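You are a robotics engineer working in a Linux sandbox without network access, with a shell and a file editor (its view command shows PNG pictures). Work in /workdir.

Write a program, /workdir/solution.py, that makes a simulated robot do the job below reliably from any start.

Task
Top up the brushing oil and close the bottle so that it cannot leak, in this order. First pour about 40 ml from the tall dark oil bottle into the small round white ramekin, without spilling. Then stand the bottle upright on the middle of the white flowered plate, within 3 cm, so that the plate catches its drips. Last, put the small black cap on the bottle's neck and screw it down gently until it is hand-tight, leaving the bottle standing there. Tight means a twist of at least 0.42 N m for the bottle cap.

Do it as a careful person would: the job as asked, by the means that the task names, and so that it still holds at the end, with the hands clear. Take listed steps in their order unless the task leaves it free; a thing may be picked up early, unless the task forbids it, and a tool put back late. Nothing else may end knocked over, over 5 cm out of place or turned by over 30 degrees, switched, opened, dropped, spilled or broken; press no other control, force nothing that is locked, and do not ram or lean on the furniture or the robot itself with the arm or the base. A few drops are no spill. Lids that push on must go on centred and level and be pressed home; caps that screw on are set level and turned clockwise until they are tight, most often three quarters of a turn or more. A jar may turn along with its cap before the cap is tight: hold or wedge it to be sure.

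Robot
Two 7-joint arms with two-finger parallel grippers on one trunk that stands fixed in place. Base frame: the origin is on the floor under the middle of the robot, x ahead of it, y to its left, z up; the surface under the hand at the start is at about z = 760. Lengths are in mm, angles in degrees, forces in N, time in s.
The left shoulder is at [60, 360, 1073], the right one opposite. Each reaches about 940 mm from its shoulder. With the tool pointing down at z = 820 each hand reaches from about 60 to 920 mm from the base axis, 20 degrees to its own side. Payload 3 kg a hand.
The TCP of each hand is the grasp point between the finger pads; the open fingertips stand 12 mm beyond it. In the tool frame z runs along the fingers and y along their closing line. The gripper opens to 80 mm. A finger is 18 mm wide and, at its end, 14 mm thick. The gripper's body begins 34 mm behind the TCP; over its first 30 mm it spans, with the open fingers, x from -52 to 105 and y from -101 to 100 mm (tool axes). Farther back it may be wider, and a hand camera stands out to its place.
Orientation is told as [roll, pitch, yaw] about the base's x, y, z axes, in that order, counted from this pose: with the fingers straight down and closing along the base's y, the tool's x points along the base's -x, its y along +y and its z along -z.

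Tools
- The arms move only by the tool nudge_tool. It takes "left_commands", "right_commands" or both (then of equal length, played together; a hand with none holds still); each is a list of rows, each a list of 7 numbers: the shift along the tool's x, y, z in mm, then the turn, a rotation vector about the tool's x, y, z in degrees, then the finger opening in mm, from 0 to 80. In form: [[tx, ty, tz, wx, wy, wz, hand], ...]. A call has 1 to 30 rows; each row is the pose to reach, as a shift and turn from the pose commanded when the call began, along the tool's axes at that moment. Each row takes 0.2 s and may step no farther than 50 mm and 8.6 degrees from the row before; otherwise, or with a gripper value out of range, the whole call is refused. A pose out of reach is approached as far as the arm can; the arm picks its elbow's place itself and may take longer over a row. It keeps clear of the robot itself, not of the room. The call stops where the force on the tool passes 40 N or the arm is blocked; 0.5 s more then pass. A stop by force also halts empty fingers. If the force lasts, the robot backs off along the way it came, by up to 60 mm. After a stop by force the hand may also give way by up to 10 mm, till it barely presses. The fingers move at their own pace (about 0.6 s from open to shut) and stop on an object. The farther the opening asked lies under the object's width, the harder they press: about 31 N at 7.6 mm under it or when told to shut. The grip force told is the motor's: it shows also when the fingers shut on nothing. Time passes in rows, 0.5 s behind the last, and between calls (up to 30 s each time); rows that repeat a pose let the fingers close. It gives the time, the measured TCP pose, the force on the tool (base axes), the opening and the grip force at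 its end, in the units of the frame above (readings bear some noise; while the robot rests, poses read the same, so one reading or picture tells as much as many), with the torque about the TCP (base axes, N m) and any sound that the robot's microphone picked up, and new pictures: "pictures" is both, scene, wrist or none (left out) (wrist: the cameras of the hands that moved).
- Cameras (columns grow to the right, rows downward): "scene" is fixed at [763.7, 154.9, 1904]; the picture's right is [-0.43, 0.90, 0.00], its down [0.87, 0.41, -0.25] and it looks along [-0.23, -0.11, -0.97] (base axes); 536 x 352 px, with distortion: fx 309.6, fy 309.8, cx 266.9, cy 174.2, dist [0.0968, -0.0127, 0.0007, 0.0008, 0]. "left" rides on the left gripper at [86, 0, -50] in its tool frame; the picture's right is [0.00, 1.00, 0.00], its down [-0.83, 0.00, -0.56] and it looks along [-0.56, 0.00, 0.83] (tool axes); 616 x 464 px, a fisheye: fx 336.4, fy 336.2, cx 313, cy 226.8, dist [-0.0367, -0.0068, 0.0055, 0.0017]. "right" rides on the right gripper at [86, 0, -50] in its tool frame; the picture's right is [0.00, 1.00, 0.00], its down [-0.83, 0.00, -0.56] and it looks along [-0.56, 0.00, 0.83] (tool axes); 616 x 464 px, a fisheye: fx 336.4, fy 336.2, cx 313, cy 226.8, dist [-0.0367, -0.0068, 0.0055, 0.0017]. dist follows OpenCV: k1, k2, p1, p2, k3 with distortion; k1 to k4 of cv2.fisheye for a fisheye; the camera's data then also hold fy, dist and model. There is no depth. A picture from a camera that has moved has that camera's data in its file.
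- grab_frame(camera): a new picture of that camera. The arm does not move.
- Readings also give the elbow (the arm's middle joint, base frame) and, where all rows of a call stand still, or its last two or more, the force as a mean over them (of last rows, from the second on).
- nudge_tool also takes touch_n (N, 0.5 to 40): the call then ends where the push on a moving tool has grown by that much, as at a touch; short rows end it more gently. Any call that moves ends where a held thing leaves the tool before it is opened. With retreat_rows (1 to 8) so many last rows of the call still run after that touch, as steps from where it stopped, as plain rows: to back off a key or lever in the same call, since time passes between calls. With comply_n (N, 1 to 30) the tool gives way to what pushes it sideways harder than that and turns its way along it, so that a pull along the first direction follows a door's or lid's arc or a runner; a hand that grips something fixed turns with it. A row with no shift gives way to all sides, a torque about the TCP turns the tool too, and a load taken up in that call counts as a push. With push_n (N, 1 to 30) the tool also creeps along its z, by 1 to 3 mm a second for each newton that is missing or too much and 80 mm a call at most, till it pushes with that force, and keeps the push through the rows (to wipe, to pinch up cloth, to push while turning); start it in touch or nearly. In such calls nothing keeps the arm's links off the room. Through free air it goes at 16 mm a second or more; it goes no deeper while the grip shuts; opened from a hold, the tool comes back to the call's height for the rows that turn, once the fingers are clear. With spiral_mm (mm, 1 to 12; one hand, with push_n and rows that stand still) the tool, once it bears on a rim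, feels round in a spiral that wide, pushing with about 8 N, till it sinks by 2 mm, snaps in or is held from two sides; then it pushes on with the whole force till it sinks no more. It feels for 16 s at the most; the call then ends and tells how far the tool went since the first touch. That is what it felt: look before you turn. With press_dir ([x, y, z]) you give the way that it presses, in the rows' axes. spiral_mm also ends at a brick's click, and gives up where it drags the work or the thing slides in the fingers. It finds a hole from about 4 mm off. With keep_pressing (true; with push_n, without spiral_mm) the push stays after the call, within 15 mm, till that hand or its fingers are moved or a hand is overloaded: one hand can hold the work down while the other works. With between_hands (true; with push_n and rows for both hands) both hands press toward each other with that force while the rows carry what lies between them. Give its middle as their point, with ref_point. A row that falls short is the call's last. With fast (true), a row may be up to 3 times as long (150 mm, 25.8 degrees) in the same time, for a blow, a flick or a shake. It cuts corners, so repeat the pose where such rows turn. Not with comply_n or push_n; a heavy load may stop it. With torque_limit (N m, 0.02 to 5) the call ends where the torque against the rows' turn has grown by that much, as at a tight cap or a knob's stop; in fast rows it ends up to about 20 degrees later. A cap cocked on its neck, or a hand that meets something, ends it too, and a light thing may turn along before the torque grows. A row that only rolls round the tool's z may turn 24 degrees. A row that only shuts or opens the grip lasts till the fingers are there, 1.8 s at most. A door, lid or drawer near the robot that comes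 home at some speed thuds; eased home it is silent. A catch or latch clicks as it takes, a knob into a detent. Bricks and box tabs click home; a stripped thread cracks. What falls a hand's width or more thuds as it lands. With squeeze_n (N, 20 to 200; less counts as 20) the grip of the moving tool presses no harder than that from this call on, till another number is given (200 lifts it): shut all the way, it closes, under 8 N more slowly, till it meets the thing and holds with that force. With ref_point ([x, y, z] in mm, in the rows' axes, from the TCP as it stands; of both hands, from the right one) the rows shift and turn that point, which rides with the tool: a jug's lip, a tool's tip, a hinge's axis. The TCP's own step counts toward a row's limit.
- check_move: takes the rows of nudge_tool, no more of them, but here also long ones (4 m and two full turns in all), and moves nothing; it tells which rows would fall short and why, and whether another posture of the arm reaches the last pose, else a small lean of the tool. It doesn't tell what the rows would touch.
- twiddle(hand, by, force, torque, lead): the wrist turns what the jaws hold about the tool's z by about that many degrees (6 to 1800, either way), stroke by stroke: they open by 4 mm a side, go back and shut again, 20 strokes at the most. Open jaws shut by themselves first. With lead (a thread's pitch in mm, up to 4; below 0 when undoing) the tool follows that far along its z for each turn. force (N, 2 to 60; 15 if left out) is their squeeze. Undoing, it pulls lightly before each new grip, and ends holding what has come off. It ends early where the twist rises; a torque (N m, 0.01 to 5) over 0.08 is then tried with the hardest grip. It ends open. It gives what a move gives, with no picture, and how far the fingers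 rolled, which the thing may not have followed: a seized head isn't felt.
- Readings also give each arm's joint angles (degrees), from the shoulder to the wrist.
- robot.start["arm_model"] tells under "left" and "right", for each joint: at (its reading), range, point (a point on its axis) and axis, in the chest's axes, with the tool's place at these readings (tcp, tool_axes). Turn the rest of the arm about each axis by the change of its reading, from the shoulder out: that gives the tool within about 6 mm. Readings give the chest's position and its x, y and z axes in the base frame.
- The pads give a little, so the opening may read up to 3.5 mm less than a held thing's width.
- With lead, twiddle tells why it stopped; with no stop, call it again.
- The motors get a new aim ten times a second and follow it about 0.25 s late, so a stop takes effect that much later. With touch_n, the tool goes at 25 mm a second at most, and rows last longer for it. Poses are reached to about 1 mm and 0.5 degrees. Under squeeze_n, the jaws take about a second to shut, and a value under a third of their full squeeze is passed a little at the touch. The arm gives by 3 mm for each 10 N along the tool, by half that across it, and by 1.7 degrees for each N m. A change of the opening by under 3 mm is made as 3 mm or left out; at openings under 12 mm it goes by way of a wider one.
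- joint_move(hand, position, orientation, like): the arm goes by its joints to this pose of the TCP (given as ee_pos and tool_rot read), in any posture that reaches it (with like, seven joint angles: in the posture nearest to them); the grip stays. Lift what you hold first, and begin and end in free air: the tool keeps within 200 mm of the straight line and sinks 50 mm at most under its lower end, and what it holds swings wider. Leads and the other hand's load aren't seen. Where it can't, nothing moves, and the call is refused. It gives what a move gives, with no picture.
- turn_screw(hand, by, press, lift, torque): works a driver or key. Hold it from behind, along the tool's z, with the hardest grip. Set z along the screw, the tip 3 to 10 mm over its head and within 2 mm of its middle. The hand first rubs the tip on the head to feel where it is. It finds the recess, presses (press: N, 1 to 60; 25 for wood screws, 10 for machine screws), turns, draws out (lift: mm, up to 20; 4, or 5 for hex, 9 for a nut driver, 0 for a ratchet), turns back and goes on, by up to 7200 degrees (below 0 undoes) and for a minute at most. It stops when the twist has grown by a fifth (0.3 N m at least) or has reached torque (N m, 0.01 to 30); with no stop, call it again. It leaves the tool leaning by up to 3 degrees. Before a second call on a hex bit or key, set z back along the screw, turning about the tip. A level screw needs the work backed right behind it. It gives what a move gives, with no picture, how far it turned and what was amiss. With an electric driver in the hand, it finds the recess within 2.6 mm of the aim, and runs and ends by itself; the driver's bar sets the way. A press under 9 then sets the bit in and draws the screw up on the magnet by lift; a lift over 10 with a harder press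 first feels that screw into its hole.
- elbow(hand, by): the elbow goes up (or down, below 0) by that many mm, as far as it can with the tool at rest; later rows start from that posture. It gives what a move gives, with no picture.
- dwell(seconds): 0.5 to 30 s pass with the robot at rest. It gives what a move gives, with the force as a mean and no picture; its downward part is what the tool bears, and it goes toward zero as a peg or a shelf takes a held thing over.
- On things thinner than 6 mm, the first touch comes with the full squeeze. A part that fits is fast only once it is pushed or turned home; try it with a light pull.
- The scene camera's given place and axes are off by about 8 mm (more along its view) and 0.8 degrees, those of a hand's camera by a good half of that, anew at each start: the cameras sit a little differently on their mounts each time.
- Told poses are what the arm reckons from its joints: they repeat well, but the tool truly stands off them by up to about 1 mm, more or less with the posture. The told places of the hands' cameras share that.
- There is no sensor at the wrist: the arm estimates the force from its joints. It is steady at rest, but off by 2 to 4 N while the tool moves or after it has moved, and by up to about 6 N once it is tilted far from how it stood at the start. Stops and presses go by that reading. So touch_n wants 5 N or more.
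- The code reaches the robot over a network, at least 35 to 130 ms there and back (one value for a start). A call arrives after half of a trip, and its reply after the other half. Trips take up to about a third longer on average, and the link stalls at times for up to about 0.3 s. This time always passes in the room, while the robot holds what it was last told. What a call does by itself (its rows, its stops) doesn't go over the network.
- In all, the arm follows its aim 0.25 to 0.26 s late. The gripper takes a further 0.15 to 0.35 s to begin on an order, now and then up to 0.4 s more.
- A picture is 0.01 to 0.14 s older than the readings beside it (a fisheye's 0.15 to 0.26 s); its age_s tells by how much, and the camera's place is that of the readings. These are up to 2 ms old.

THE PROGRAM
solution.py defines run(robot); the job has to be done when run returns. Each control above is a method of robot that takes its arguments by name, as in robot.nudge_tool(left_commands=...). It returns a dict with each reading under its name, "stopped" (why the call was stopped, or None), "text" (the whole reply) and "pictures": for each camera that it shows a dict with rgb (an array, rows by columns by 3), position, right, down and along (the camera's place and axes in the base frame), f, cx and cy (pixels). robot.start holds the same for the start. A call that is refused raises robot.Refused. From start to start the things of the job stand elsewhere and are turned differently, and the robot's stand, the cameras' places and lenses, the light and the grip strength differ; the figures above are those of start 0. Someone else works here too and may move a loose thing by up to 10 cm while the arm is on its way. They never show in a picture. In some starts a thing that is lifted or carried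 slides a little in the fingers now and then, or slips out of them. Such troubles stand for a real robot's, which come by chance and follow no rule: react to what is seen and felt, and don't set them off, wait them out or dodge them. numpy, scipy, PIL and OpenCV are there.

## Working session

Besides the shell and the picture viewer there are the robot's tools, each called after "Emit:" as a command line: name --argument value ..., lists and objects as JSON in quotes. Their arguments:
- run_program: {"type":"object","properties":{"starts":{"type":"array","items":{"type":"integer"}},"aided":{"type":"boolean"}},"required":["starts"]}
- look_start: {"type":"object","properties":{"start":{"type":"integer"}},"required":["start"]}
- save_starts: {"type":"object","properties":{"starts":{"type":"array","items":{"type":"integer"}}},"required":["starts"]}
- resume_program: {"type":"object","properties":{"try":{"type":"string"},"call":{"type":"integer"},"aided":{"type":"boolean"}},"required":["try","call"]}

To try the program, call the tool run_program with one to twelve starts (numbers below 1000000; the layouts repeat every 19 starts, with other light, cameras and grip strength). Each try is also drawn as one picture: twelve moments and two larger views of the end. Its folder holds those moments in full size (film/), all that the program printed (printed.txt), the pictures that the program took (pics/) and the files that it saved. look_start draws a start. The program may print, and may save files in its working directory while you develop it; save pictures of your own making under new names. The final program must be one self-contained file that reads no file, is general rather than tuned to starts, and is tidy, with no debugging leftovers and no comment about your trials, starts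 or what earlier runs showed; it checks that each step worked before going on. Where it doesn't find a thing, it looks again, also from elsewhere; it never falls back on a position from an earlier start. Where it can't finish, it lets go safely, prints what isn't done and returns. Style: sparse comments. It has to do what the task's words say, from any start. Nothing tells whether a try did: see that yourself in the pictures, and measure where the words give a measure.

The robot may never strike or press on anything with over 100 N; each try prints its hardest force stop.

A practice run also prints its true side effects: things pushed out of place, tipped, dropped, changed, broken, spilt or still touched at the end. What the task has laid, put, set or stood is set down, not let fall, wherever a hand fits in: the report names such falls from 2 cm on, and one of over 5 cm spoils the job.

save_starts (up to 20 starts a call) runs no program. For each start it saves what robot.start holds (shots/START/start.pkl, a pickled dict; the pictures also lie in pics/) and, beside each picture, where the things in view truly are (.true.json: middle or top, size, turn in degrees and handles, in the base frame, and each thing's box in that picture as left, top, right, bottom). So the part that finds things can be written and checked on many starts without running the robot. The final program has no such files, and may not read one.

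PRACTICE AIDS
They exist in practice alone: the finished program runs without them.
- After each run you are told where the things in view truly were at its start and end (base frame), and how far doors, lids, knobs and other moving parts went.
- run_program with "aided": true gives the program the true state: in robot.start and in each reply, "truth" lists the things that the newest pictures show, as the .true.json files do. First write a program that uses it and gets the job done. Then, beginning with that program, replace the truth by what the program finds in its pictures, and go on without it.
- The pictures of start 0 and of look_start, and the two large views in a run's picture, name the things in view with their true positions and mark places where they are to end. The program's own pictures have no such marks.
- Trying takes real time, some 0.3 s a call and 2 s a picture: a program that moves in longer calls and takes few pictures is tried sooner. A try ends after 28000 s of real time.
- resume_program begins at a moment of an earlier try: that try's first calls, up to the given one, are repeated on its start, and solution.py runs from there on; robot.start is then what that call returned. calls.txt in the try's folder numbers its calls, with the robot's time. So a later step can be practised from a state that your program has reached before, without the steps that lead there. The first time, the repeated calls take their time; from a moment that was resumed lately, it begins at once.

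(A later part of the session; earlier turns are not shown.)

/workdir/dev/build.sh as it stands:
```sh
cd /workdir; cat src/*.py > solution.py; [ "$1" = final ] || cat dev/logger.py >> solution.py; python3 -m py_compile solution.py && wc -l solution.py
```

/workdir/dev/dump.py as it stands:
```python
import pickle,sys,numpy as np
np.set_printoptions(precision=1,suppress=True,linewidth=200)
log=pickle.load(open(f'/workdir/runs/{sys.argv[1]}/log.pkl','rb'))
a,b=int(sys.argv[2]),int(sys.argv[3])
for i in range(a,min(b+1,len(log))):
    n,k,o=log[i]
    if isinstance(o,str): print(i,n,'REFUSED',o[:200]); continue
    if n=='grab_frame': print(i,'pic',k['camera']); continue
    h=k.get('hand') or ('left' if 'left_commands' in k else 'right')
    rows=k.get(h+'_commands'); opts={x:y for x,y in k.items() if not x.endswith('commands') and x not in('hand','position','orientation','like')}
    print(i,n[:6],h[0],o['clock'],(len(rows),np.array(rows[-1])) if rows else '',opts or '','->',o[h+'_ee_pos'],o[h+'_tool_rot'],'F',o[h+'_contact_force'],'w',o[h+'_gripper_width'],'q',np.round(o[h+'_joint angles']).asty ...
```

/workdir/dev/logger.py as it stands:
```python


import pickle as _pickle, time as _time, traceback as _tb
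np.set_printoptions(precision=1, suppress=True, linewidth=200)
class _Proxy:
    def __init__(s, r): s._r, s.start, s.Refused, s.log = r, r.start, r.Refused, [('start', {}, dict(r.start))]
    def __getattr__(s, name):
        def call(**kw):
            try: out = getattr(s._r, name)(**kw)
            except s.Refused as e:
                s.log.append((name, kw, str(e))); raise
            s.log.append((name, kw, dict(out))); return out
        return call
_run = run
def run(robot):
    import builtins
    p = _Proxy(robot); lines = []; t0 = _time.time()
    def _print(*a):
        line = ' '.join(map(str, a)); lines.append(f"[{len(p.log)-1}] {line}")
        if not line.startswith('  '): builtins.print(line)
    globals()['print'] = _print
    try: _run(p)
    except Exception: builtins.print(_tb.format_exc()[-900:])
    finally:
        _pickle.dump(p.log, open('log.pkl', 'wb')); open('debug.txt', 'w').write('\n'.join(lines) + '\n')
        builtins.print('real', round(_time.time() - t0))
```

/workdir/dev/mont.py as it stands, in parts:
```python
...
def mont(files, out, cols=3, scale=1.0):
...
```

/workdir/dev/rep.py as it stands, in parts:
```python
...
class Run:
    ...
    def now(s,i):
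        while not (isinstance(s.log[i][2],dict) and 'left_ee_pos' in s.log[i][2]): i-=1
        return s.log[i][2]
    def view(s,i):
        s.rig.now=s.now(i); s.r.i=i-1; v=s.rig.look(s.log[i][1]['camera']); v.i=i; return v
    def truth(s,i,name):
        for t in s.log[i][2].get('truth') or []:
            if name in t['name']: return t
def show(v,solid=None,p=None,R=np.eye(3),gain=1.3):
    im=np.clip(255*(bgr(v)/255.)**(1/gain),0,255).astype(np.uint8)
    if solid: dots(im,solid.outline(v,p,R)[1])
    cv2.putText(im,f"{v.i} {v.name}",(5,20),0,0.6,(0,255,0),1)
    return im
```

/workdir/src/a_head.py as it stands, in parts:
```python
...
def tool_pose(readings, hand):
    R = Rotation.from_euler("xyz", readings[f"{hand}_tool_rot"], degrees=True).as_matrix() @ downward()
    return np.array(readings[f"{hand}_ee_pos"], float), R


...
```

```bash
cd /workdir && python3 - <<'E'
exec(open('dev/ed.py').read())
sub(E,"if rate(now, goal)[0]","if rate(now, goal[None])[0]")
E
export OMP_NUM_THREADS=1 OPENBLAS_NUM_THREADS=1; (V=1 python3 dev/sim.py 0 13 > tmp/a.txt 2>&1 &  V=1 python3 dev/sim.py 0 4 > tmp/b.txt 2>&1; wait); cat tmp/a.txt tmp/b.txt | head -90
```

```text
8   grasp right 134.0 [757.18 -45.74 913.   -42.     0.     0.  ] 0.9
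10   plan 5 5 0.77 [ 351.57 -183.09  867.29 -100.     98.    -40.  ]
11 Poured 39 ml.
11   plan 3 3 0.03 [ 409.61 -137.   1043.    -75.      0.      0.  ]
12   set down bottle changed by as much as was asked [ 409.61 -137.    917.92]
12 The bottle stands 0 mm from the plate's middle.
15 Setback in the step 'screw the cap on': the cap was not found.
  File "/workdir/src/g_job.py", line 565, in run
  File "/workdir/src/g_job.py", line 535, in close_bottle
  File "/workdir/src/g_job.py", line 440, in spot_cap
  File "/workdir/src/g_job.py", line 113, in know
  File "/workdir/src/g_job.py", line 108, in search

20   steady option left -74.99999999999987 0.27 1.49 3.17
20   grasp left 188.0 [ 409.61 -137.    918.    -75.      0.      0.  ] 0.27
22   cap plan right 2.47 [ 0.    0.   18.33] [ 849.05   31.19  960.   -140.      0.      0.  ] [ 409.61 -137.   1061.   -210.      0.      0.  ]
22   cap held [0. 0. 0.] 0.97 22 32.5
22   plan 2 2 1.59 [ 409.61 -137.   1061.   -110.      0.      0.  ]
22   cap held [0. 0. 0.] 0.97 22 32.5
22   seat [ -0.    -0.   -10.35] [ -0.    -0.   -10.35]
22   plan 2 1 1.25 [ 409.61 -137.   1061.   -210.      0.      0.  ]
23   first False 100.00000000000004 [-0. -0. -0.] [0, 0, 0]
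23   twiddle the twist at the wrist rose to the torque asked for {'clock': 262.39999999999776, 'stopped': 'the twist at the wrist rose to the torque asked for', 'fingers rolled': 250.0}
23   sank [-0. -0. -0.]
23 The bottle stands 0 mm from the plate's middle.
24 Done.
0 13 24s calls 162 pics 86 gaps [24. 12.] rl gauge 1.00 z44 d317 a-120 h75 Setback in the step 'screw the cap on': the cap was not found. Done.
8   grasp right 134.0 [735.63 -16.86 913.   -20.     0.     0.  ] 0.8
10   plan 5 5 0.69 [ 434.73  -67.87  867.29 -140.     98.      0.  ]
12 Poured 39 ml.
12   plan 3 3 0.04 [ 516.71  -36.9  1043.    -45.      0.      0.  ]
13   set down bottle changed by as much as was asked [516.71 -36.9  917.92]
13 The bottle stands 0 mm from the plate's middle.
19   steady option right -44.99999999999986 0.02 0.9 3.17
21   steady option right 135.0000000000001 0.11 0.9 2.28
21   grasp right 188.0 [516.71 -36.9  918.   135.     0.     0.  ] 0.11
23   cap plan left 2.06 [ 0.    0.   15.83] [800.39  80.8  960.   140.     0.     0.  ] [ 516.71  -36.9  1061.    265.      0.      0.  ]
24   cap held [0. 0. 0.] 0.97 22 32.5
24   plan 2 2 1.18 [ 516.71  -36.9  1061.    305.      0.      0.  ]
24   cap held [0. 0. 0.] 0.97 22 32.5
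24   seat [  0.    -0.   -10.35] [ -0.     0.   -10.35]
24   plan 2 1 0.64 [ 516.71  -36.9  1061.    265.      0.      0.  ]
24   first False 99.9999999999999 [-0.  0. -0.] [0, 0, 0]
24   twiddle the twist at the wrist rose to the torque asked for {'clock': 230.99999999999721, 'stopped': 'the twist at the wrist rose to the torque asked for', 'fingers rolled': 250.0}
24   sank [-0.  0. -0.]
25 The bottle stands 0 mm from the plate's middle.
25 Done.
0 4 25s calls 139 pics 80 gaps [19. 23.] rr gauge 1.00 z34 d262 a-80 h75 Done.
```

```bash
cd /workdir && export OMP_NUM_THREADS=1 OPENBLAS_NUM_THREADS=1; sh dev/build.sh; nohup nice python3 dev/sim.py 0,1,2,3,4 > tmp/sim1.txt 2>&1 &
```

```text
1528 solution.py
```

Emit:
run_program --starts '[4,13]' --aided true

```text
start 4: the program ran to its end; ended at 314 s after 228 calls; force stops 0; side effects: none; picture: runs/019_start4/film.png
truly, at the start (base frame, mm): olive oil bottle middle [735.0, -17.0, 913.0], turned -110.0 degrees; oil dish middle [311.0, -171.0, 783.0], turned 83.0 degrees; plate top [516.0, -37.0, 765.0], turned -100.0 degrees; mozzarella piece middle [582.0, -295.0, 794.0], turned -80.0 degrees; mozzarella piece middle [584.0, -319.0, 795.0], turned -87.0 degrees; mozzarella piece middle [621.0, -313.0, 801.0], turned -56.0 degrees; mozzarella piece middle [613.0, -342.0, 805.0], turned -89.0 degrees; pepper mill middle [770.0, 190.0, 850.0], turned -90.0 degrees; mozzarella piece middle [599.0, -265.0, 790.0], turned -100.0 degrees; mozzarella piece middle [603.0, -292.0, 791.0], turned -92.0 degrees; square bowl middle [634.0, -285.0, 804.0], turned -90.0 degrees; basil sprig middle [545.0, -135.0, 785.0], turned -107.0 degrees; mozzarella piece middle [597.0, -335.0, 784.0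], turned -98.0 degrees
truly, at the end (base frame, mm): olive oil bottle middle [519.0, -36.0, 918.0], turned -136.0 degrees; oil dish middle [311.0, -171.0, 783.0], turned 83.0 degrees; bottle cap middle [519.0, -36.0, 1066.0], turned 85.0 degrees; mozzarella piece middle [582.0, -295.0, 794.0], turned -80.0 degrees; mozzarella piece middle [584.0, -319.0, 795.0], turned -87.0 degrees; mozzarella piece middle [621.0, -313.0, 801.0], turned -56.0 degrees; pepper mill middle [770.0, 190.0, 850.0], turned -90.0 degrees; mozzarella piece middle [613.0, -342.0, 805.0], turned -89.0 degrees; mozzarella piece middle [599.0, -265.0, 790.0], turned -100.0 degrees; mozzarella piece middle [603.0, -292.0, 791.0], turned -92.0 degrees; square bowl middle [634.0, -285.0, 804.0], turned -90.0 degrees; basil sprig middle [544.0, -136.0, 785.0], turned -106.0 degrees; mozzarella piece middle [597.0, -335.0, 784.0], turned -98.0 degrees
Poured 42 ml.
The bottle stands 3 mm from the plate's middle.
The bottle stands 4 mm from the plate's middle.
Done.
real 646

start 13: the program ran to its end; ended at 882 s after 525 calls; force stops 1, the hardest at 51 N; side effects: oil bottle tipped; oil bottle/cap tipped; pepper tipped; salt tipped; spilled 85 ml or g; pepper was pushed out of place; picture: runs/019_start13/film.png
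truly, at the start (base frame, mm): olive oil bottle middle [757.0, -46.0, 913.0], turned 48.0 degrees; oil dish middle [322.0, -341.0, 783.0], turned 40.0 degrees; plate top [409.0, -137.0, 765.0], turned -84.0 degrees; basil sprig middle [462.0, -222.0, 786.0], turned -92.0 degrees; mozzarella piece middle [632.0, -344.0, 794.0], turned -80.0 degrees
truly, at the end (base frame, mm): olive oil bottle middle [544.0, -74.0, 789.0], turned 23.0 degrees; oil dish middle [322.0, -341.0, 783.0], turned 40.0 degrees; plate top [409.0, -136.0, 765.0], turned -84.0 degrees; basil sprig middle [459.0, -233.0, 781.0], turned -81.0 degrees; mozzarella piece middle [632.0, -344.0, 794.0], turned -80.0 degrees
Poured 41 ml.
The bottle stands 1 mm from the plate's middle.
Setback in the step 'screw the cap on': the cap would not go onto the neck.
Setback in the step 'screw the cap on': the cap would not go onto the neck.
Setback in the step 'screw the cap on': the cap would not go onto the neck.
Setback in the step 'screw the cap on': the left arm was stopped: stopped (left hand): the force on the tool passed its limit at 51 N (the readings are from after the stop); the commanded pose is now the measured one.
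Setback in the step 'screw the cap on': the cap was not found.
Setback in the step 'screw the cap on': the cap was not found.
Setback in the step 'screw the cap on': the bottle was not found.
Not done: screw the cap on.
real 1688
```

```bash
cd /workdir; cat tmp/sim1.txt | cut -c1-330; sed -n '/bottle stands/,$p' runs/019_start4/debug.txt | cut -c1-300;  sed -n '/bottle stands/,$p' runs/019_start13/debug.txt | grep -v "note bottle" | cut -c1-160 | head -80
```

```text
0 0 20s calls 131 pics 79 gaps [18. 23.] lr gauge 1.00 z35 d322 a60 h75 Done.
0 1 86s calls 282 pics 107 gaps [  1. 105.] rrrrrrrrr  Setback in the step 'pour the oil': the left arm found no free way. Setback in the step 'pour the oil': the left arm found no free way. Setback in the step 'pour the oil': the left arm found no free way. Setback in the step 'pour the oil': the left arm found no free way. Set
0 2 88s calls 329 pics 107 gaps [32. 63.] rrrrrrrrr  Setback in the step 'pour the oil': the left arm found no free way. Setback in the step 'pour the oil': the left arm found no free way. Setback in the step 'pour the oil': the left arm found no free way. Setback in the step 'pour the oil': the left arm found no free way. Setba
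0 3 26s calls 139 pics 82 gaps [25. 21.] rr gauge 1.00 z44 d317 a-120 h78 Done.
0 4 24s calls 139 pics 80 gaps [19. 23.] rr gauge 1.00 z34 d262 a-80 h75 Done.
0 5 19s calls 133 pics 79 gaps [27. 23.] lr gauge 1.00 z44 d317 a60 h75 Done.
0 6 22s calls 136 pics 67 gaps [ 3. 77.] l gauge 1.00 z35 d322 a60 h56 Setback in the step 'screw the cap on': no hand can get at the cap. Setback in the step 'screw the cap on': no hand can get at the cap. Setback in the step 'screw the cap on': no hand can get at the cap. Setback in the step 'screw the cap on': no hand can get
0 7 20s calls 133 pics 80 gaps [13. 18.] rr gauge 1.00 z35 d322 a-80 h75 Done.
0 8 12s calls 127 pics 79 gaps [18.  7.] lr gauge 1.00 z35 d322 a60 h56 Done.
0 9 19s calls 132 pics 68 gaps [25. 27.] l gauge 1.00 z35 d322 a-100 h56 Setback in the step 'screw the cap on': no hand can get at the cap. Setback in the step 'screw the cap on': no hand can get at the cap. Setback in the step 'screw the cap on': no hand can get at the cap. Setback in the step 'screw the cap on': no hand can g
0 10 14s calls 127 pics 79 gaps [ 7. 23.] lr gauge 1.00 z35 d322 a60 h56 Done.
0 11 17s calls 142 pics 87 gaps [ 5. 21.] rr gauge 1.00 z35 d322 a-40 h56 Setback in the step 'screw the cap on': the cap was not found. Done.
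0 12 23s calls 137 pics 67 gaps [28. 91.] l gauge 1.00 z35 d322 a60 h75 Setback in the step 'screw the cap on': no hand can get at the cap. Setback in the step 'screw the cap on': no hand can get at the cap. Setback in the step 'screw the cap on': no hand can get at the cap. Setback in the step 'screw the cap on': no hand can ge
0 13 17s calls 162 pics 86 gaps [24. 12.] rl gauge 1.00 z44 d317 a-120 h75 Setback in the step 'screw the cap on': the cap was not found. Done.
0 14 20s calls 149 pics 86 gaps [16. 19.] rr gauge 1.00 z35 d322 a-60 h56 Setback in the step 'screw the cap on': the cap was not found. Done.
0 15 15s calls 127 pics 79 gaps [ 7. 23.] lr gauge 1.00 z35 d322 a-40 h56 Done.
0 16 71s calls 294 pics 107 gaps [16. 86.] lllllllll  Setback in the step 'pour the oil': the right arm found no free way. Setback in the step 'pour the oil': the right arm found no free way. Setback in the step 'pour the oil': the right arm found no free way. Setback in the step 'pour the oil': the right arm found no free way. 
0 17 23s calls 154 pics 91 gaps [ 9. 21.] rrl gauge 1.00 z35 d322 a-60 h56 Setback in the step 'pour the oil': the left arm found no free way. Done.
0 18 13s calls 139 pics 78 gaps [ 7. 21.] lr gauge 1.00 z44 d317 a-120 h56 Setback in the step 'screw the cap on': the right arm was stopped: it fell short. Done.
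1 0 24s calls 149 pics 83 gaps [23. 23.] llr gauge 1.00 z35 d322 a60 h75 moved bottle [671. 132.] Done.
1 1 82s calls 339 pics 111 gaps [34. 61.] rrrrrrrrrr  moved bottle [737. -90.] Setback in the step 'pour the oil': the left arm found no free way. Setback in the step 'pour the oil': the left arm found no free way. Setback in the step 'pour the oil': the left arm found no free way. Setback in the step 'pour the oil': the left ar
1 2 88s calls 306 pics 111 gaps [32. 60.] rrrrrrrrrr  moved bottle [783. -89.] Setback in the step 'pour the oil': the left arm found no free way. Setback in the step 'pour the oil': the left arm found no free way. Setback in the step 'pour the oil': the left arm found no free way. Setback in the step 'pour the oil': the left ar
1 3 31s calls 144 pics 84 gaps [16. 22.] rrl gauge 1.00 z44 d317 a-60 h56 moved bottle [800. -78.] Done.
1 4 27s calls 141 pics 84 gaps [19. 23.] rrr gauge 1.00 z44 d317 a-60 h75 moved bottle [ 703. -103.] Done.
1 5 23s calls 137 pics 83 gaps [27. 23.] llr gauge 1.00 z44 d317 a60 h75 moved bottle [831. -36.] Done.
1 6 24s calls 153 pics 72 gaps [ 4. 75.] ll gauge 1.00 z45 d342 a40 h147 moved bottle [926.  76.] Setback in the step 'screw the cap on': no hand can get at the cap. Setback in the step 'screw the cap on': no hand can get at the cap. Setback in the step 'screw the cap on': no hand can get at the cap. Setback in the step 'screw t
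1 7 27s calls 136 pics 84 gaps [13. 18.] rrr gauge 1.00 z35 d322 a-80 h75 moved bottle [711. -87.] Done.
1 8 20s calls 153 pics 83 gaps [ 4. 17.] llr gauge 1.00 z35 d322 a60 h75 moved bottle [841. -24.] Done.
1 9 26s calls 128 pics 74 gaps [ 39. 110.] ll gauge 1.00 z35 d322 a60 h76 moved bottle [731.  11.] Setback in the step 'screw the cap on': no hand can get at the cap. Setback in the step 'screw the cap on': no hand can get at the cap. Setback in the step 'screw the cap on': no hand can get at the cap. Setback in the step 'screw 
1 10 30s calls 137 pics 83 gaps [ 7. 23.] llr gauge 1.00 z35 d322 a60 h56 moved bottle [744. -51.] Done.
1 11 66s calls 204 pics 107 gaps [ 5. 23.] rrrrr gauge 1.00 z35 d322 a-40 h56 moved bottle [ 757. -128.] Setback in the step 'pour the oil': the left arm found no free way. Setback in the step 'pour the oil': the left arm found no free way. Done.
1 12 50s calls 147 pics 72 gaps [ 6. 52.] lr gauge 1.00 z35 d322 a-80 h56 moved bottle [883. -78.] Setback in the step 'screw the cap on': no hand can get at the cap. Setback in the step 'screw the cap on': no hand can get at the cap. Setback in the step 'screw the cap on': no hand can get at the cap. Setback in the step 'screw 
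1 13 27s calls 142 pics 84 gaps [14. 12.] rll gauge 1.00 z35 d322 a60 h75 moved bottle [788.  -2.] Done.
1 14 44s calls 158 pics 90 gaps [27. 21.] rrr gauge 1.00 z44 d317 a-40 h56 moved bottle [770. -86.] Setback in the step 'screw the cap on': the cap was not found. Done.
1 15 38s calls 131 pics 83 gaps [ 7. 23.] llr gauge 1.00 z35 d322 a-20 h68 moved bottle [732.  -3.] Done.
1 16 25s calls 138 pics 84 gaps [ 8. 20.] lrr gauge 1.00 z35 d322 a-80 h75 moved bottle [ 877. -122.] Done.
1 17 34s calls 134 pics 84 gaps [ 1. 21.] rrl gauge 1.00 z35 d322 a-60 h56 moved bottle [879.  18.] Done.
1 18 31s calls 149 pics 83 gaps [ 7. 23.] lrr gauge 1.00 z43 d258 a-80 h75 moved bottle [875.  -6.] Setback in the step 'screw the cap on': the right arm was stopped: it fell short. Done.
2 0 24s calls 134 pics 80 gaps [10. 23.] lr gauge 1.00 z35 d322 a60 h75 moved ramekin [ 343. -317.] Done.
2 1 92s calls 282 pics 107 gaps [  1. 105.] rrrrrrrrr  Setback in the step 'pour the oil': the left arm found no free way. Setback in the step 'pour the oil': the left arm found no free way. Setback in the step 'pour the oil': the left arm found no free way. Setback in the step 'pour the oil': the left arm found no free way. Set
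2 2 99s calls 329 pics 107 gaps [32. 63.] rrrrrrrrr  Setback in the step 'pour the oil': the left arm found no free way. Setback in the step 'pour the oil': the left arm found no free way. Setback in the step 'pour the oil': the left arm found no free way. Setback in the step 'pour the oil': the left arm found no free way. Setba
2 3 33s calls 143 pics 83 gaps [25. 23.] rr gauge 1.00 z44 d317 a-60 h56 moved ramekin [ 273. -427.] Done.
2 4 31s calls 151 pics 81 gaps [19. 23.] rr gauge 1.00 z35 d322 a-80 h75 moved ramekin [ 341. -242.] Done.
2 5 24s calls 138 pics 80 gaps [27. 23.] lr gauge 1.00 z35 d322 a60 h147 moved ramekin [ 360. -167.] Done.
2 6 29s calls 145 pics 69 gaps [ 3. 80.] l gauge 1.00 z36 d347 a40 h147 moved ramekin [ 294. -122.] Setback in the step 'screw the cap on': no hand can get at the cap. Setback in the step 'screw the cap on': no hand can get at the cap. Setback in the step 'screw the cap on': no hand can get at the cap. Setback in the step 'screw
2 7 30s calls 149 pics 81 gaps [13. 18.] rr gauge 1.00 z34 d262 a-80 h75 moved ramekin [ 337. -184.] Done.
2 8 22s calls 131 pics 80 gaps [18.  7.] lr gauge 1.00 z44 d317 a80 h56 moved ramekin [ 294. -424.] Done.
2 9 31s calls 165 pics 79 gaps [42. 27.] ll gauge 1.00 z44 d317 a60 h75 moved ramekin [ 315. -151.] Setback in the step 'pour the oil': the left arm was stopped: it fell short. Setback in the step 'stand the bottle on the plate': there is no free way for the left hand. Setback in the step 'screw the cap on': no hand can get at t
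2 10 23s calls 137 pics 80 gaps [ 7. 23.] lr gauge 1.00 z44 d317 a60 h56 moved ramekin [ 350. -490.] Done.
2 11 25s calls 156 pics 88 gaps [ 5. 21.] rr gauge 1.00 z44 d317 a-120 h75 moved ramekin [ 351. -391.] Setback in the step 'screw the cap on': the cap was not found. Done.
2 12 34s calls 147 pics 68 gaps [28. 91.] l gauge 1.00 z35 d322 a60 h56 moved ramekin [ 311. -130.] Setback in the step 'screw the cap on': no hand can get at the cap. Setback in the step 'screw the cap on': no hand can get at the cap. Setback in the step 'screw the cap on': no hand can get at the cap. Setback in the step 'screw
[160] The bottle stands 3 mm from the plate's middle.
[163]   note cap None
[166]   note cap (array([802.9,  79.7]), 1.0, 48)
[166]   steady option right -44.342394231789314 0.02 0.9 3.04
[166]   steady option right 135.65760576821071 0.11 0.9 2.49
[166]   grasp right 188.0 [520.4 -35.7 918.  135.7   0.    0. ] 0.11
[177]   note bottle (array([519.9, -36.3, -46.1]), 0.81, 331)
[180]   note bottle (array([519.8, -36.6, -45.9]), 0.8, 365)
[183]   note bottle (array([519.9, -36.5, -45.6]), 0.8, 325)
[186]   note bottle (array([519.9, -36.6, -45.9]), 0.84, 295)
[188]   note bottle (array([520.3, -36.4, -46.1]), 0.95, 205)
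[190]   note plate (array([516.9, -37.7]), 0.85, 52)
[193]   cap plan left 2.27 [ 0.   0.  16.5] [802.9  79.7 960.  140.    0.    0. ] [ 520.3  -36.4 1061.   265.     0.     0. ]
[194]   note cap (array([801.6,  80.9]), 1.0, 63)
[196]   note cap (array([800.7,  78.7]), 1.0, 67)
[198]   note cap (array([800.5,  78.4]), 1.0, 68)
[202]   cap held [ 0.4  0.1 -0.9] 0.94 29 32.3
[202]   plan 2 2 1.11 [ 520.3  -36.4 1061.   304.9    0.     0. ]
[205]   cap held [2.  0.  0.1] 0.87 26 32.3
[205]   note bottle (array([520. , -36. , -47.4]), 0.86, 136)
[208]   seat [ -0.2  -0.5 -10.9] [ -2.3   6.5 -10.5]
[209]   plan 2 1 0.6 [ 517.7  -29.5 1061.   264.9    0.     0. ]
[213]   first False 99.8021172503497 [-0.2 -0.9 -1.3] [-1.3, -13.2, 6.0]
[214]   twiddle the twist at the wrist rose to the torque asked for {'stopped': 'the twist at the wrist rose to the torque asked for', 'clock': 294.7, 'fingers rolled': 246.0, 'strokes': 4, 'pictures': {}}
[214]   sank [ 0.3 -8.6 -5.7]
[220]   note bottle (array([519.8, -35.2, -43.3]), 0.8, 173)
[220] The bottle stands 4 mm from the plate's middle.
[228] Done.
[196] The bottle stands 1 mm from the plate's middle.
[199]   note cap None
[201]   note cap (array([850.5,  31.4]), 1.0, 46)
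[201]   steady option left -73.39190009794545 0.37 1.37 3.27
[201]   grasp left 188.0 [ 408.1 -135.8  918.   -73.4    0.     0. ] 0.37
[231]   note plate (array([ 410.1, -138.5]), 0.87, 53)
[235]   cap plan right 2.53 [ 0.   0.  18.3] [ 850.5   31.4  960.  -140.     0.     0. ] [ 411.3 -137.9 1061.  -210.     0.     0. ]
[236]   note cap (array([851.8,  27.7]), 1.0, 62)
[238]   note cap (array([850.9,  28.4]), 1.0, 64)
[240]   note cap (array([851.6,  28.5]), 0.97, 63)
[244]   cap held [-0.7  1.6 -0.1] 1.0 21 32.4
[244]   plan 2 2 1.56 [ 411.3 -137.9 1061.  -109.9    0.     0. ]
[246]   cap held [ 4.7 -0.  -7.4] 1.0 24 32.4
[246] Setback in the step 'screw the cap on': the cap would not go onto the neck.
[246]   plan 2 1 0.81 [ 851.6   28.5  760.  -139.9    0.     0. ]
[248]   set down cap stopped in row 19 (right hand): the held thing left the tool; the commanded pose is now th [ 851.7   28.1 1075.5]
[266]   note cap (array([840.7,  13. ]), 0.73, 35)
[266]   steady option left -78.44155613150531 0.19 1.09 2.6
[266]   steady option right 101.55844386849469 0.06 1.27 3.01
[266]   steady option right -78.44155613150531 0.11 1.27 5.32
[266]   grasp left 188.0 [ 411.3 -137.9  918.   -78.4    0.     0. ] 0.19
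[293]   note plate (array([ 410.2, -138.2]), 0.87, 53)
[297]   cap plan right 1.95 [ 0.   0.  17.8] [ 840.7   13.   960.  -140.     0.     0. ] [ 410.7 -137.4 1061.  -210.     0.     0. ]
[298]   note cap (array([840.3,   9.7]), 0.81, 50)
[300]   note cap (array([838.9,  10.4]), 0.85, 56)
[302]   note cap (array([839.1,   9.6]), 1.0, 66)
[306]   cap held [1. 2. 0.] 1.0 22 32.4
[306]   plan 2 2 1.38 [ 410.7 -137.4 1061.  -289.7    0.     0. ]
[309]   cap held [-0.6 -2.3 -0.7] 0.91 20 32.4
[312]   seat [ 0.6  0.3 -0.8] [-0.4 -5.3 -1. ]
[314]   cap held [ 0.2 -0.  -0.1] 0.86 19 32.4
[317]   seat [-1.2 -0.4 -1. ] [ 5.1 -1.4 -1. ]
[319]   cap held [-0.1 -0.  -0.1] 0.87 20 32.4
[322]   seat [-0.  -1.6 -1.1] [ 6.6 -3.1 -1.1]
[323] Setback in the step 'screw the cap on': the cap would not go onto the neck.
[323]   plan 2 1 0.36 [839.1   9.6 760.  220.2   0.    0. ]
[330]   set down cap stopped in row 27 (right hand): the force on the tool changed by as much as was asked; the [839.2   5.7 759.3]
[352]   note cap (array([839.5,   3.8]), 0.83, 39)
[352]   steady option right 105.39667776591233 0.06 1.27 2.68
[352]   steady option left -74.60332223408767 0.28 1.05 2.64
[352]   steady option right -74.60332223408767 0.1 1.27 5.44
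[352]   grasp left 188.0 [ 409.8 -136.8  918.   -74.6    0.     0. ] 0.28
[379]   note plate (array([ 409.8, -138.5]), 0.87, 53)
[383]   cap plan right 1.95 [ 0.   0.  17.8] [ 839.5    3.8  960.  -140.     0.     0. ] [ 410.6 -137.4 1061.  -210.     0.     0. ]
[384]   note cap (array([838.6,   4.3]), 0.76, 48)
[386]   note cap (array([840.1,   4.2]), 0.85, 56)
[388]   note cap (array([839.9,   4. ]), 1.0, 67)
[392]   cap held [ 0.   1.8 -0.1] 1.0 22 32.4
[392]   plan 2 2 1.45 [ 410.6 -137.4 1061.  -290.     0.     0. ]
[395]   cap held [-1.1 -1.7 -0.3] 0.77 17 32.4
[398]   seat [-0.  -0.  -0.9] [-1.6 -6.3 -0.9]
[400]   cap held [ 0.2 -0.   0.2] 0.82 18 32.4
[403]   seat [-1.4 -0.6 -0.6] [-1.3 -6.3 -0.6]
[405]   cap held [-0.1 -0.1 -0.1] 0.77 17 32.4
[408]   seat [-1.8 -0.6 -0.6] [-2.6 -6.3 -0.9]
[409] Setback in the step 'screw the cap on': the cap would not go onto the neck.
[409]   plan 2 1 0.35 [839.9   4.  760.  220.    0.    0. ]
[413]   note cap (array([635.1, -72.5]), 1.0, 54)
[415]   note cap (array([634.3, -70. ]), 0.86, 51)
[415]   steady option right -74.66865543571372 0.1 0.5 3.57
[415]   steady option right 105.33134456428627 0.11 0.5 1.18
[415]   grasp right 188.0 [ 410.4 -136.3  918.   105.3    0.     0. ] 0.11
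[416] Setback in the step 'screw the cap on': the left arm was stopped: stopped (left hand): the force on the tool passed its limit at 51 N (the readings are fr
[416]   set down cap False [ 404.2 -124.5  916.4]
[429]   note cap None
[431]   note cap None
[434]   note cap None
[436]   note cap None
[438]   note cap None
[440]   note cap None
[442]   note cap None
[444]   note cap None
[446]   note cap None
[446] Setback in the step 'screw the cap on': the cap was not found.
[450]   note cap None
[452]   note cap None
[455]   note cap None
[457]   note cap None
[459]   note cap None
[461]   note cap None
```

View /workdir/runs/019_start13/film.png

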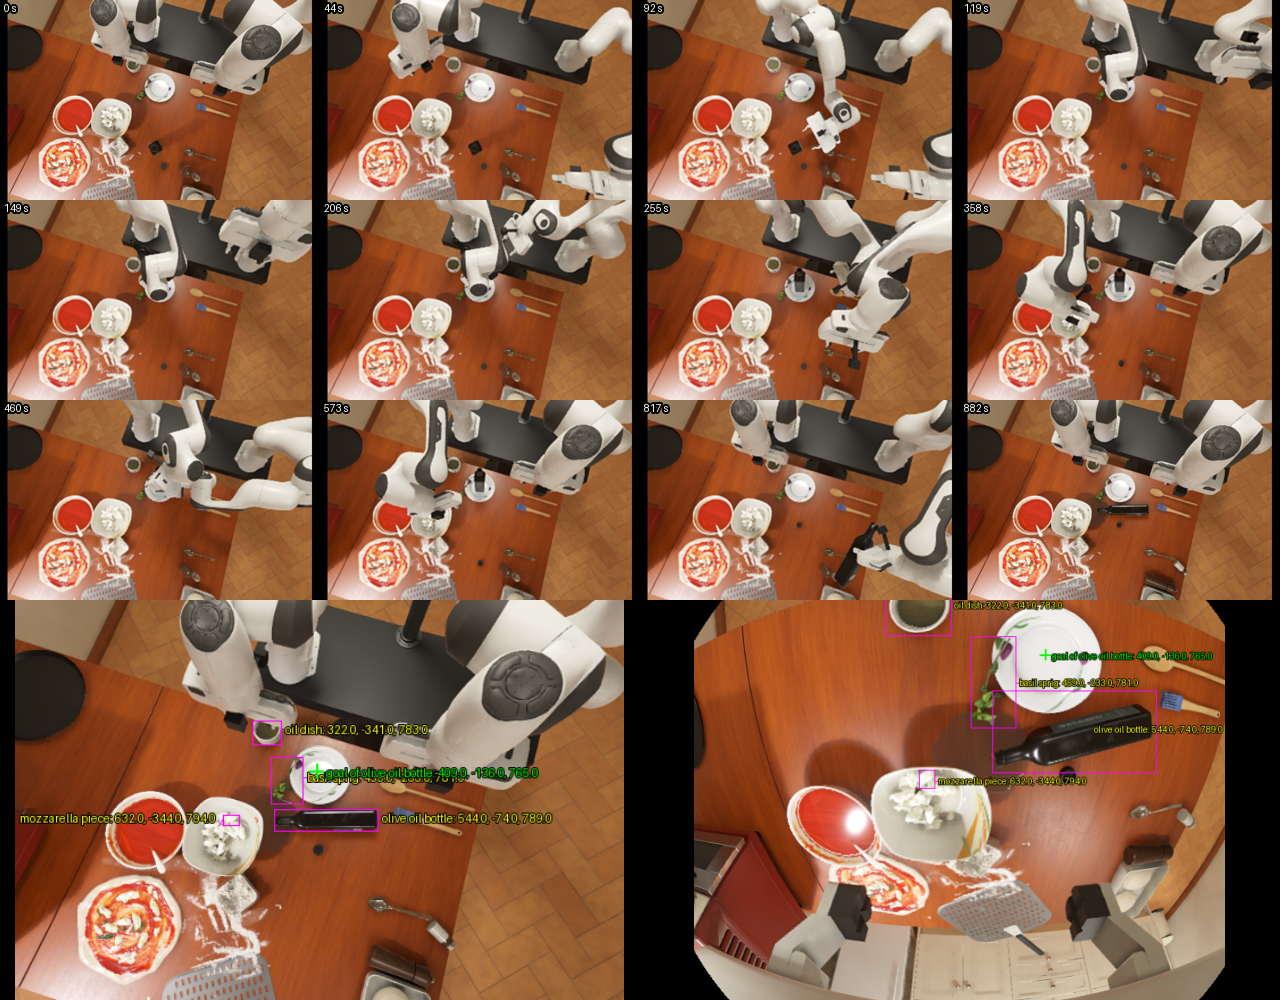

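```bash
cd /workdir && pkill -f dev/sim.py; export OMP_NUM_THREADS=1 OPENBLAS_NUM_THREADS=1; cat > dev/t24.py <<'E'
exec(open('dev/rep.py').read())
r=Run('019_start13')
for i in range(230,420):
    n,k,o=r.log[i]
    t=r.truth(i,'bottle cap')
    if t:
        p,R=tool_pose(r.now(i),'right'); print(i,r.now(i)['clock'],t['centre'],t['yaw'],t['tilt'],(np.array(t['centre'])-p)@R)
    if n!='grab_frame':
        for l in o['text'].split('\n'):
            if 'sound' in l or 'heard' in l or 'left the tool' in l: print(i,o['clock'],l[:150])
ims=[show(r.view(i)) for i in (242,244,246,302,306,309)]
mont(ims,'tmp/m.png',3)
E
python3 dev/t24.py | grep -v note; python3 dev/dump.py 019_start13 241 249 | cut -c1-200; python3 dev/dump.py 019_start13 409 412 | cut -c1-250; grep " held \[" runs/019_start13/debug.txt | grep -v cap
```

```text
233 290.5 [850.0, 30.0, 769.0] -90.0 0 [  63.83 -111.24  218.44]
234 292.0 [850.0, 30.0, 769.0] -90.0 0 [-194.72 -155.64  234.19]
235 293.4 [850.0, 30.0, 769.0] -90.0 0 [-135.26    1.3   159.46]
236 293.4 [850.0, 30.0, 769.0] -90.0 0 [-135.26    1.3   159.46]
237 296.2 [850.0, 30.0, 769.0] -90.0 0 [-64.32  -3.04  76.31]
238 296.2 [850.0, 30.0, 769.0] -90.0 0 [-64.32  -3.04  76.31]
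239 298.1 [850.0, 30.0, 769.0] -90.0 0 [-28.54  -2.28  34.01]
240 298.1 [850.0, 30.0, 769.0] -90.0 0 [-28.54  -2.28  34.01]
241 299.9 [850.0, 30.0, 769.0] -90.0 0 [-5.72 -2.4   6.69]
242 301.9 [852.0, 29.0, 769.0] -90.0 0 [-5.19 -0.19  7.26]
243 305.1 [852.0, 29.0, 970.0] -90.0 0 [-4.75 -0.06  6.98]
244 305.1 [852.0, 29.0, 970.0] -90.0 0 [-4.75 -0.06  6.98]
245 311.4 [409.0, -137.0, 1130.0] -60.0 0 [-5.43 -0.55  6.54]
246 311.4 [409.0, -137.0, 1130.0] -60.0 0 [-5.43 -0.55  6.54]
247 317.8 [853.0, 32.0, 1139.0] -90.0 0 [-6.14 -0.03  6.98]
248 322.0 [812.0, -23.0, 781.0] -54.0 78 [-257.45   15.89  202.04]
248 322.0 heard: thud
248 322.0 stopped in row 19 (right hand): the held thing left the tool; the commanded pose is now the measured one
249 324.0 [838.0, 11.0, 769.0] 17.0 180 [-233.11    6.54  238.04]
250 326.0 [838.0, 11.0, 769.0] 17.0 180 [-233.06    6.47  238.08]
251 328.6 [838.0, 11.0, 769.0] 17.0 180 [-233.1     6.69  238.04]
275 371.8 [838.0, 11.0, 769.0] 17.0 180 [ 295.35 -285.58  316.18]
276 373.6 [838.0, 11.0, 769.0] 17.0 180 [ 295.32 -285.67  316.19]
294 390.3 [838.0, 11.0, 769.0] 17.0 180 [ 182.02 -153.82  266.71]
295 391.7 [838.0, 11.0, 769.0] 17.0 180 [134.06 -94.98 237.83]
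296 393.1 [838.0, 11.0, 769.0] 17.0 180 [ 32.12 -70.41 255.53]
297 394.4 [838.0, 11.0, 769.0] 17.0 180 [-119.16   -0.12  171.86]
298 394.4 [838.0, 11.0, 769.0] 17.0 180 [-119.16   -0.12  171.86]
299 397.2 [838.0, 11.0, 769.0] 17.0 180 [-56.38  -3.13  81.14]
300 397.2 [838.0, 11.0, 769.0] 17.0 180 [-56.38  -3.13  81.14]
301 399.2 [838.0, 11.0, 769.0] 17.0 180 [-24.88  -0.99  35.93]
302 399.2 [838.0, 11.0, 769.0] 17.0 180 [-24.88  -0.99  35.93]
303 400.9 [838.0, 11.0, 769.0] 17.0 180 [-4.96 -1.45  6.91]
304 402.9 [839.0, 10.0, 769.0] 16.0 180 [-4.97  0.04  7.02]
305 406.2 [838.0, 9.0, 969.0] 16.0 180 [-5.16  0.01  6.4 ]
306 406.2 [838.0, 9.0, 969.0] 16.0 180 [-5.16  0.01  6.4 ]
307 413.1 [489.0, -112.0, 1131.0] -107.0 180 [-5.76  0.78  6.36]
308 415.1 [412.0, -139.0, 1131.0] -134.0 179 [-5.09  0.46  6.7 ]
309 415.1 [412.0, -138.0, 1131.0] -134.0 179 [-5.87  0.8   6.17]
310 417.3 [410.0, -136.0, 1090.0] -133.0 179 [-5.04  0.05  6.37]
311 419.5 [410.0, -136.0, 1080.0] -133.0 179 [-5.26  0.19  6.95]
312 436.8 [409.0, -141.0, 1080.0] -133.0 179 [-5.63  0.33  6.46]
313 438.9 [409.0, -138.0, 1127.0] -134.0 180 [-5.46  0.23  6.69]
314 438.9 [409.0, -138.0, 1127.0] -134.0 180 [-5.46  0.23  6.69]
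315 441.1 [408.0, -137.0, 1086.0] -134.0 180 [-5.21  0.4   6.62]
316 443.1 [409.0, -137.0, 1080.0] -134.0 180 [-5.34 -0.55  6.77]
317 460.3 [415.0, -138.0, 1080.0] -134.0 180 [-5.31 -0.22  6.79]
318 462.5 [410.0, -139.0, 1129.0] -134.0 180 [-5.26  0.14  6.34]
319 462.5 [410.0, -139.0, 1129.0] -134.0 180 [-5.26  0.14  6.34]
320 464.7 [409.0, -138.0, 1087.0] -134.0 180 [-5.39  0.31  6.25]
321 466.7 [409.0, -138.0, 1080.0] -134.0 180 [-5.29  0.62  6.68]
322 483.9 [416.0, -139.0, 1080.0] -134.0 180 [-5.77  0.41  6.36]
323 486.1 [410.0, -139.0, 1128.0] -134.0 180 [-5.37 -0.28  6.99]
324 492.8 [696.0, -43.0, 1128.0] -36.0 180 [-5.54 -0.13  7.12]
325 496.6 [839.0, 6.0, 1127.0] 14.0 180 [-5.84 -0.71  7.16]
326 503.2 [840.0, 6.0, 1053.0] 14.0 180 [-4.82 -0.05  7.  ]
327 509.8 [839.0, 6.0, 978.0] 14.0 180 [-5.45 -0.71  6.82]
328 516.4 [840.0, 5.0, 902.0] 14.0 180 [-5.46  0.47  7.41]
329 523.0 [839.0, 6.0, 827.0] 14.0 180 [-5.46 -0.4   7.78]
330 529.0 [839.0, 6.0, 769.0] 14.0 180 [-5.38 -0.67  7.11]
390 615.8 [840.0, 4.0, 769.0] 14.0 180 [-3.94 -0.15  7.47]
391 619.0 [840.0, 4.0, 970.0] 14.0 180 [-4.26 -0.31  6.78]
392 619.0 [840.0, 4.0, 970.0] 14.0 180 [-4.26 -0.31  6.78]
393 626.0 [490.0, -113.0, 1131.0] -109.0 180 [-4.52 -0.08  7.08]
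394 628.0 [413.0, -138.0, 1131.0] -136.0 180 [-4.87  0.06  7.45]
395 628.0 [413.0, -138.0, 1131.0] -136.0 180 [-4.87  0.06  7.45]
396 630.3 [410.0, -136.0, 1089.0] -136.0 180 [-4.32  0.11  6.86]
397 632.5 [410.0, -135.0, 1080.0] -136.0 180 [-5.03  0.36  6.74]
398 649.7 [409.0, -142.0, 1080.0] -136.0 180 [-4.64 -0.42  7.  ]
399 651.9 [410.0, -137.0, 1128.0] -136.0 180 [-5.09 -0.35  7.3 ]
400 651.9 [410.0, -137.0, 1128.0] -136.0 180 [-5.09 -0.35  7.3 ]
401 654.1 [409.0, -137.0, 1086.0] -136.0 180 [-4.68 -0.32  7.1 ]
402 656.0 [409.0, -136.0, 1080.0] -136.0 180 [-4.92  0.01  6.93]
403 673.0 [409.0, -142.0, 1080.0] -136.0 180 [-4.68 -0.05  7.1 ]
404 675.2 [409.0, -138.0, 1127.0] -136.0 180 [-4.53  0.05  7.68]
405 675.2 [409.0, -138.0, 1127.0] -136.0 180 [-4.53  0.05  7.68]
406 677.5 [409.0, -137.0, 1085.0] -136.0 180 [-4.85 -0.32  7.34]
407 679.5 [409.0, -136.0, 1080.0] -136.0 180 [-4.74 -0.1   7.17]
408 696.8 [408.0, -142.0, 1080.0] -136.0 180 [-4.3  -0.05  7.11]
409 699.0 [410.0, -137.0, 1128.0] -136.0 180 [-4.71 -0.12  6.71]
410 704.8 [634.0, -69.0, 769.0] -59.0 180 [-204.87    7.33  304.04]
410 704.8 heard: thud
410 704.8 stopped in row 25 (right hand): the held thing left the tool; the commanded pose is now the measured one
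411 706.8 [634.0, -69.0, 769.0] -59.0 180 [-114.24   89.76  341.82]
412 708.2 [634.0, -69.0, 769.0] -59.0 180 [-35.72 200.52 353.45]
413 708.2 [634.0, -69.0, 769.0] -59.0 180 [-35.72 200.52 353.45]
414 710.9 [634.0, -69.0, 769.0] -59.0 180 [-94.38   1.2  334.55]
415 710.9 [634.0, -69.0, 769.0] -59.0 180 [-94.38   1.2  334.55]
416 724.1 [634.0, -69.0, 769.0] -59.0 180 [-94.99   1.53 334.29]
417 726.8 [634.0, -69.0, 769.0] -59.0 180 [-95.22   1.59 334.23]
241 nudge_ r 299.9 (5, array([-22.1,   0.4,  27.2,  -0. ,   0. ,  -0. ,  54. ]))  -> [851.6, 28.2, 777.8] [-0.1, 40.0, -140.3] F [0.3, -2.7, 2.3] w 54.0 q [   6   91   48   41  -54   23 -183] 
242 nudge_ r 301.9 (4, array([0., 0., 0., 0., 0., 0., 0.]))  -> [851.6, 28.4, 777.9] [-0.1, 40.0, -140.0] F [-1.3, -1.1, 1.1] w 32.4 q [   6   91   48   41  -53   23 -184] 
243 nudge_ r 305.1 (13, array([ 128.6,    0. , -153.2,    0. ,    0. ,   -0. ,    0. ]))  -> [851.4, 28.4, 978.4] [-0.1, 40.0, -140.0] F [-1.2, -0.9, 0.6] w 32.4 q [  -4   69   54   59  -54   33 -176]
244 pic right
245 nudge_ r 311.4 (27, array([-237.7, -157.3, -409.5,   19.2,   -0. ,  -23. ,    0. ]))  -> [409.5, -137.2, 1138.5] [0.1, 39.8, -109.8] F [0.9, 0.3, 0.9] w 32.4 q [ -95   69  124  155  -46   44 -188]
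246 pic right
247 nudge_ r 317.8 (28, array([243.5, 360.1, 192.6, -19.2,   0.2,  23.1,   0. ]))  -> [853.2, 32.1, 1148.3] [-0.2, 40.0, -140.0] F [-1.4, 0.2, 0.1] w 32.4 q [   2   62   59   42  -47   52 -183] 
248 nudge_ r 322.0 (30, array([-48.1,   0.2,  57.4,   0. ,   0. ,   0. ,   0. ])) {'touch_n': 6} -> [853.8, 31.9, 1101.3] [-0.2, 40.0, -140.0] F [-0.9, -0.8, 2.2] w 0.0 q [  -1   63   58   50  -48   4
249 nudge_ r 324.0 (4, array([ 0.,  0.,  0.,  0.,  0.,  0., 54.]))  -> [853.9, 31.8, 1101.2] [-0.2, 40.0, -140.0] F [-0.9, -0.8, 2.4] w 54.0 q [  -1   63   58   50  -48   46 -181] 
409 nudge_ r 699.0 (8, array([ 23.6,  -0.8, -45.5,   0. ,  -0. ,   0.1,   0. ]))  -> [409.9, -137.1, 1136.2] [0.5, 34.2, 70.3] F [0.8, -1.2, -1.3] w 32.4 q [ -8 -10  45 116 -12 100 -33] 
410 nudge_ r 704.8 (30, array([-153.2, -235.5, -103.3,   55.9,   -0. ,  -82.9,    0. ]))  -> [638.5, -61.9, 1135.6] [0.2, 33.9, 150.9] F [2.1, -0.2, 2.0] w 0.0 q [ -7  11  45 104 -45  60 -94] stopped in row 25 (right hand): the held thing left the to
411 joint_ r 706.8   -> [654.6, -87.0, 1139.4] [-14.4, 13.7, 134.8] F [0.0, 0.6, 0.0] w 0.0 q [-16  10  45 105 -20  52 -99] 
412 joint_ r 708.2   -> [689.0, -127.9, 1168.9] [-27.1, -6.1, 120.5] F [0.4, -0.1, 2.1] w 0.0 q [ -25    8   46  105    7   43 -104] 
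[38]   held [163.5   3.4  -1.3  -0.2   1.3] [0.98] 149
[64]   held [135.1   4.1  -1.2  -0.2   1.5] [0.95] 136
[66]   held [134.8   4.1  -1.1  -0.1   2.5] [0.95] 142
[106]   held [131.    4.7  15.1  -3.4   7.7] [0.62, 0.57, 0.56, 0.4, 0.41] 72
[189]   held [141.5   5.9  -1.9  -2.5   1. ] [0.96] 159
[191]   held [142.6   5.4  -3.2   0.1   0.9] [0.98] 148Traceback (most recent call last):
  File "/workdir/dev/t24.py", line 11, in <module>
    ims=[show(r.view(i)) for i in (242,244,246,302,306,309)]
              ~~~~~~^^^
  File "<string>", line 24, in view
KeyError: 'camera'
```

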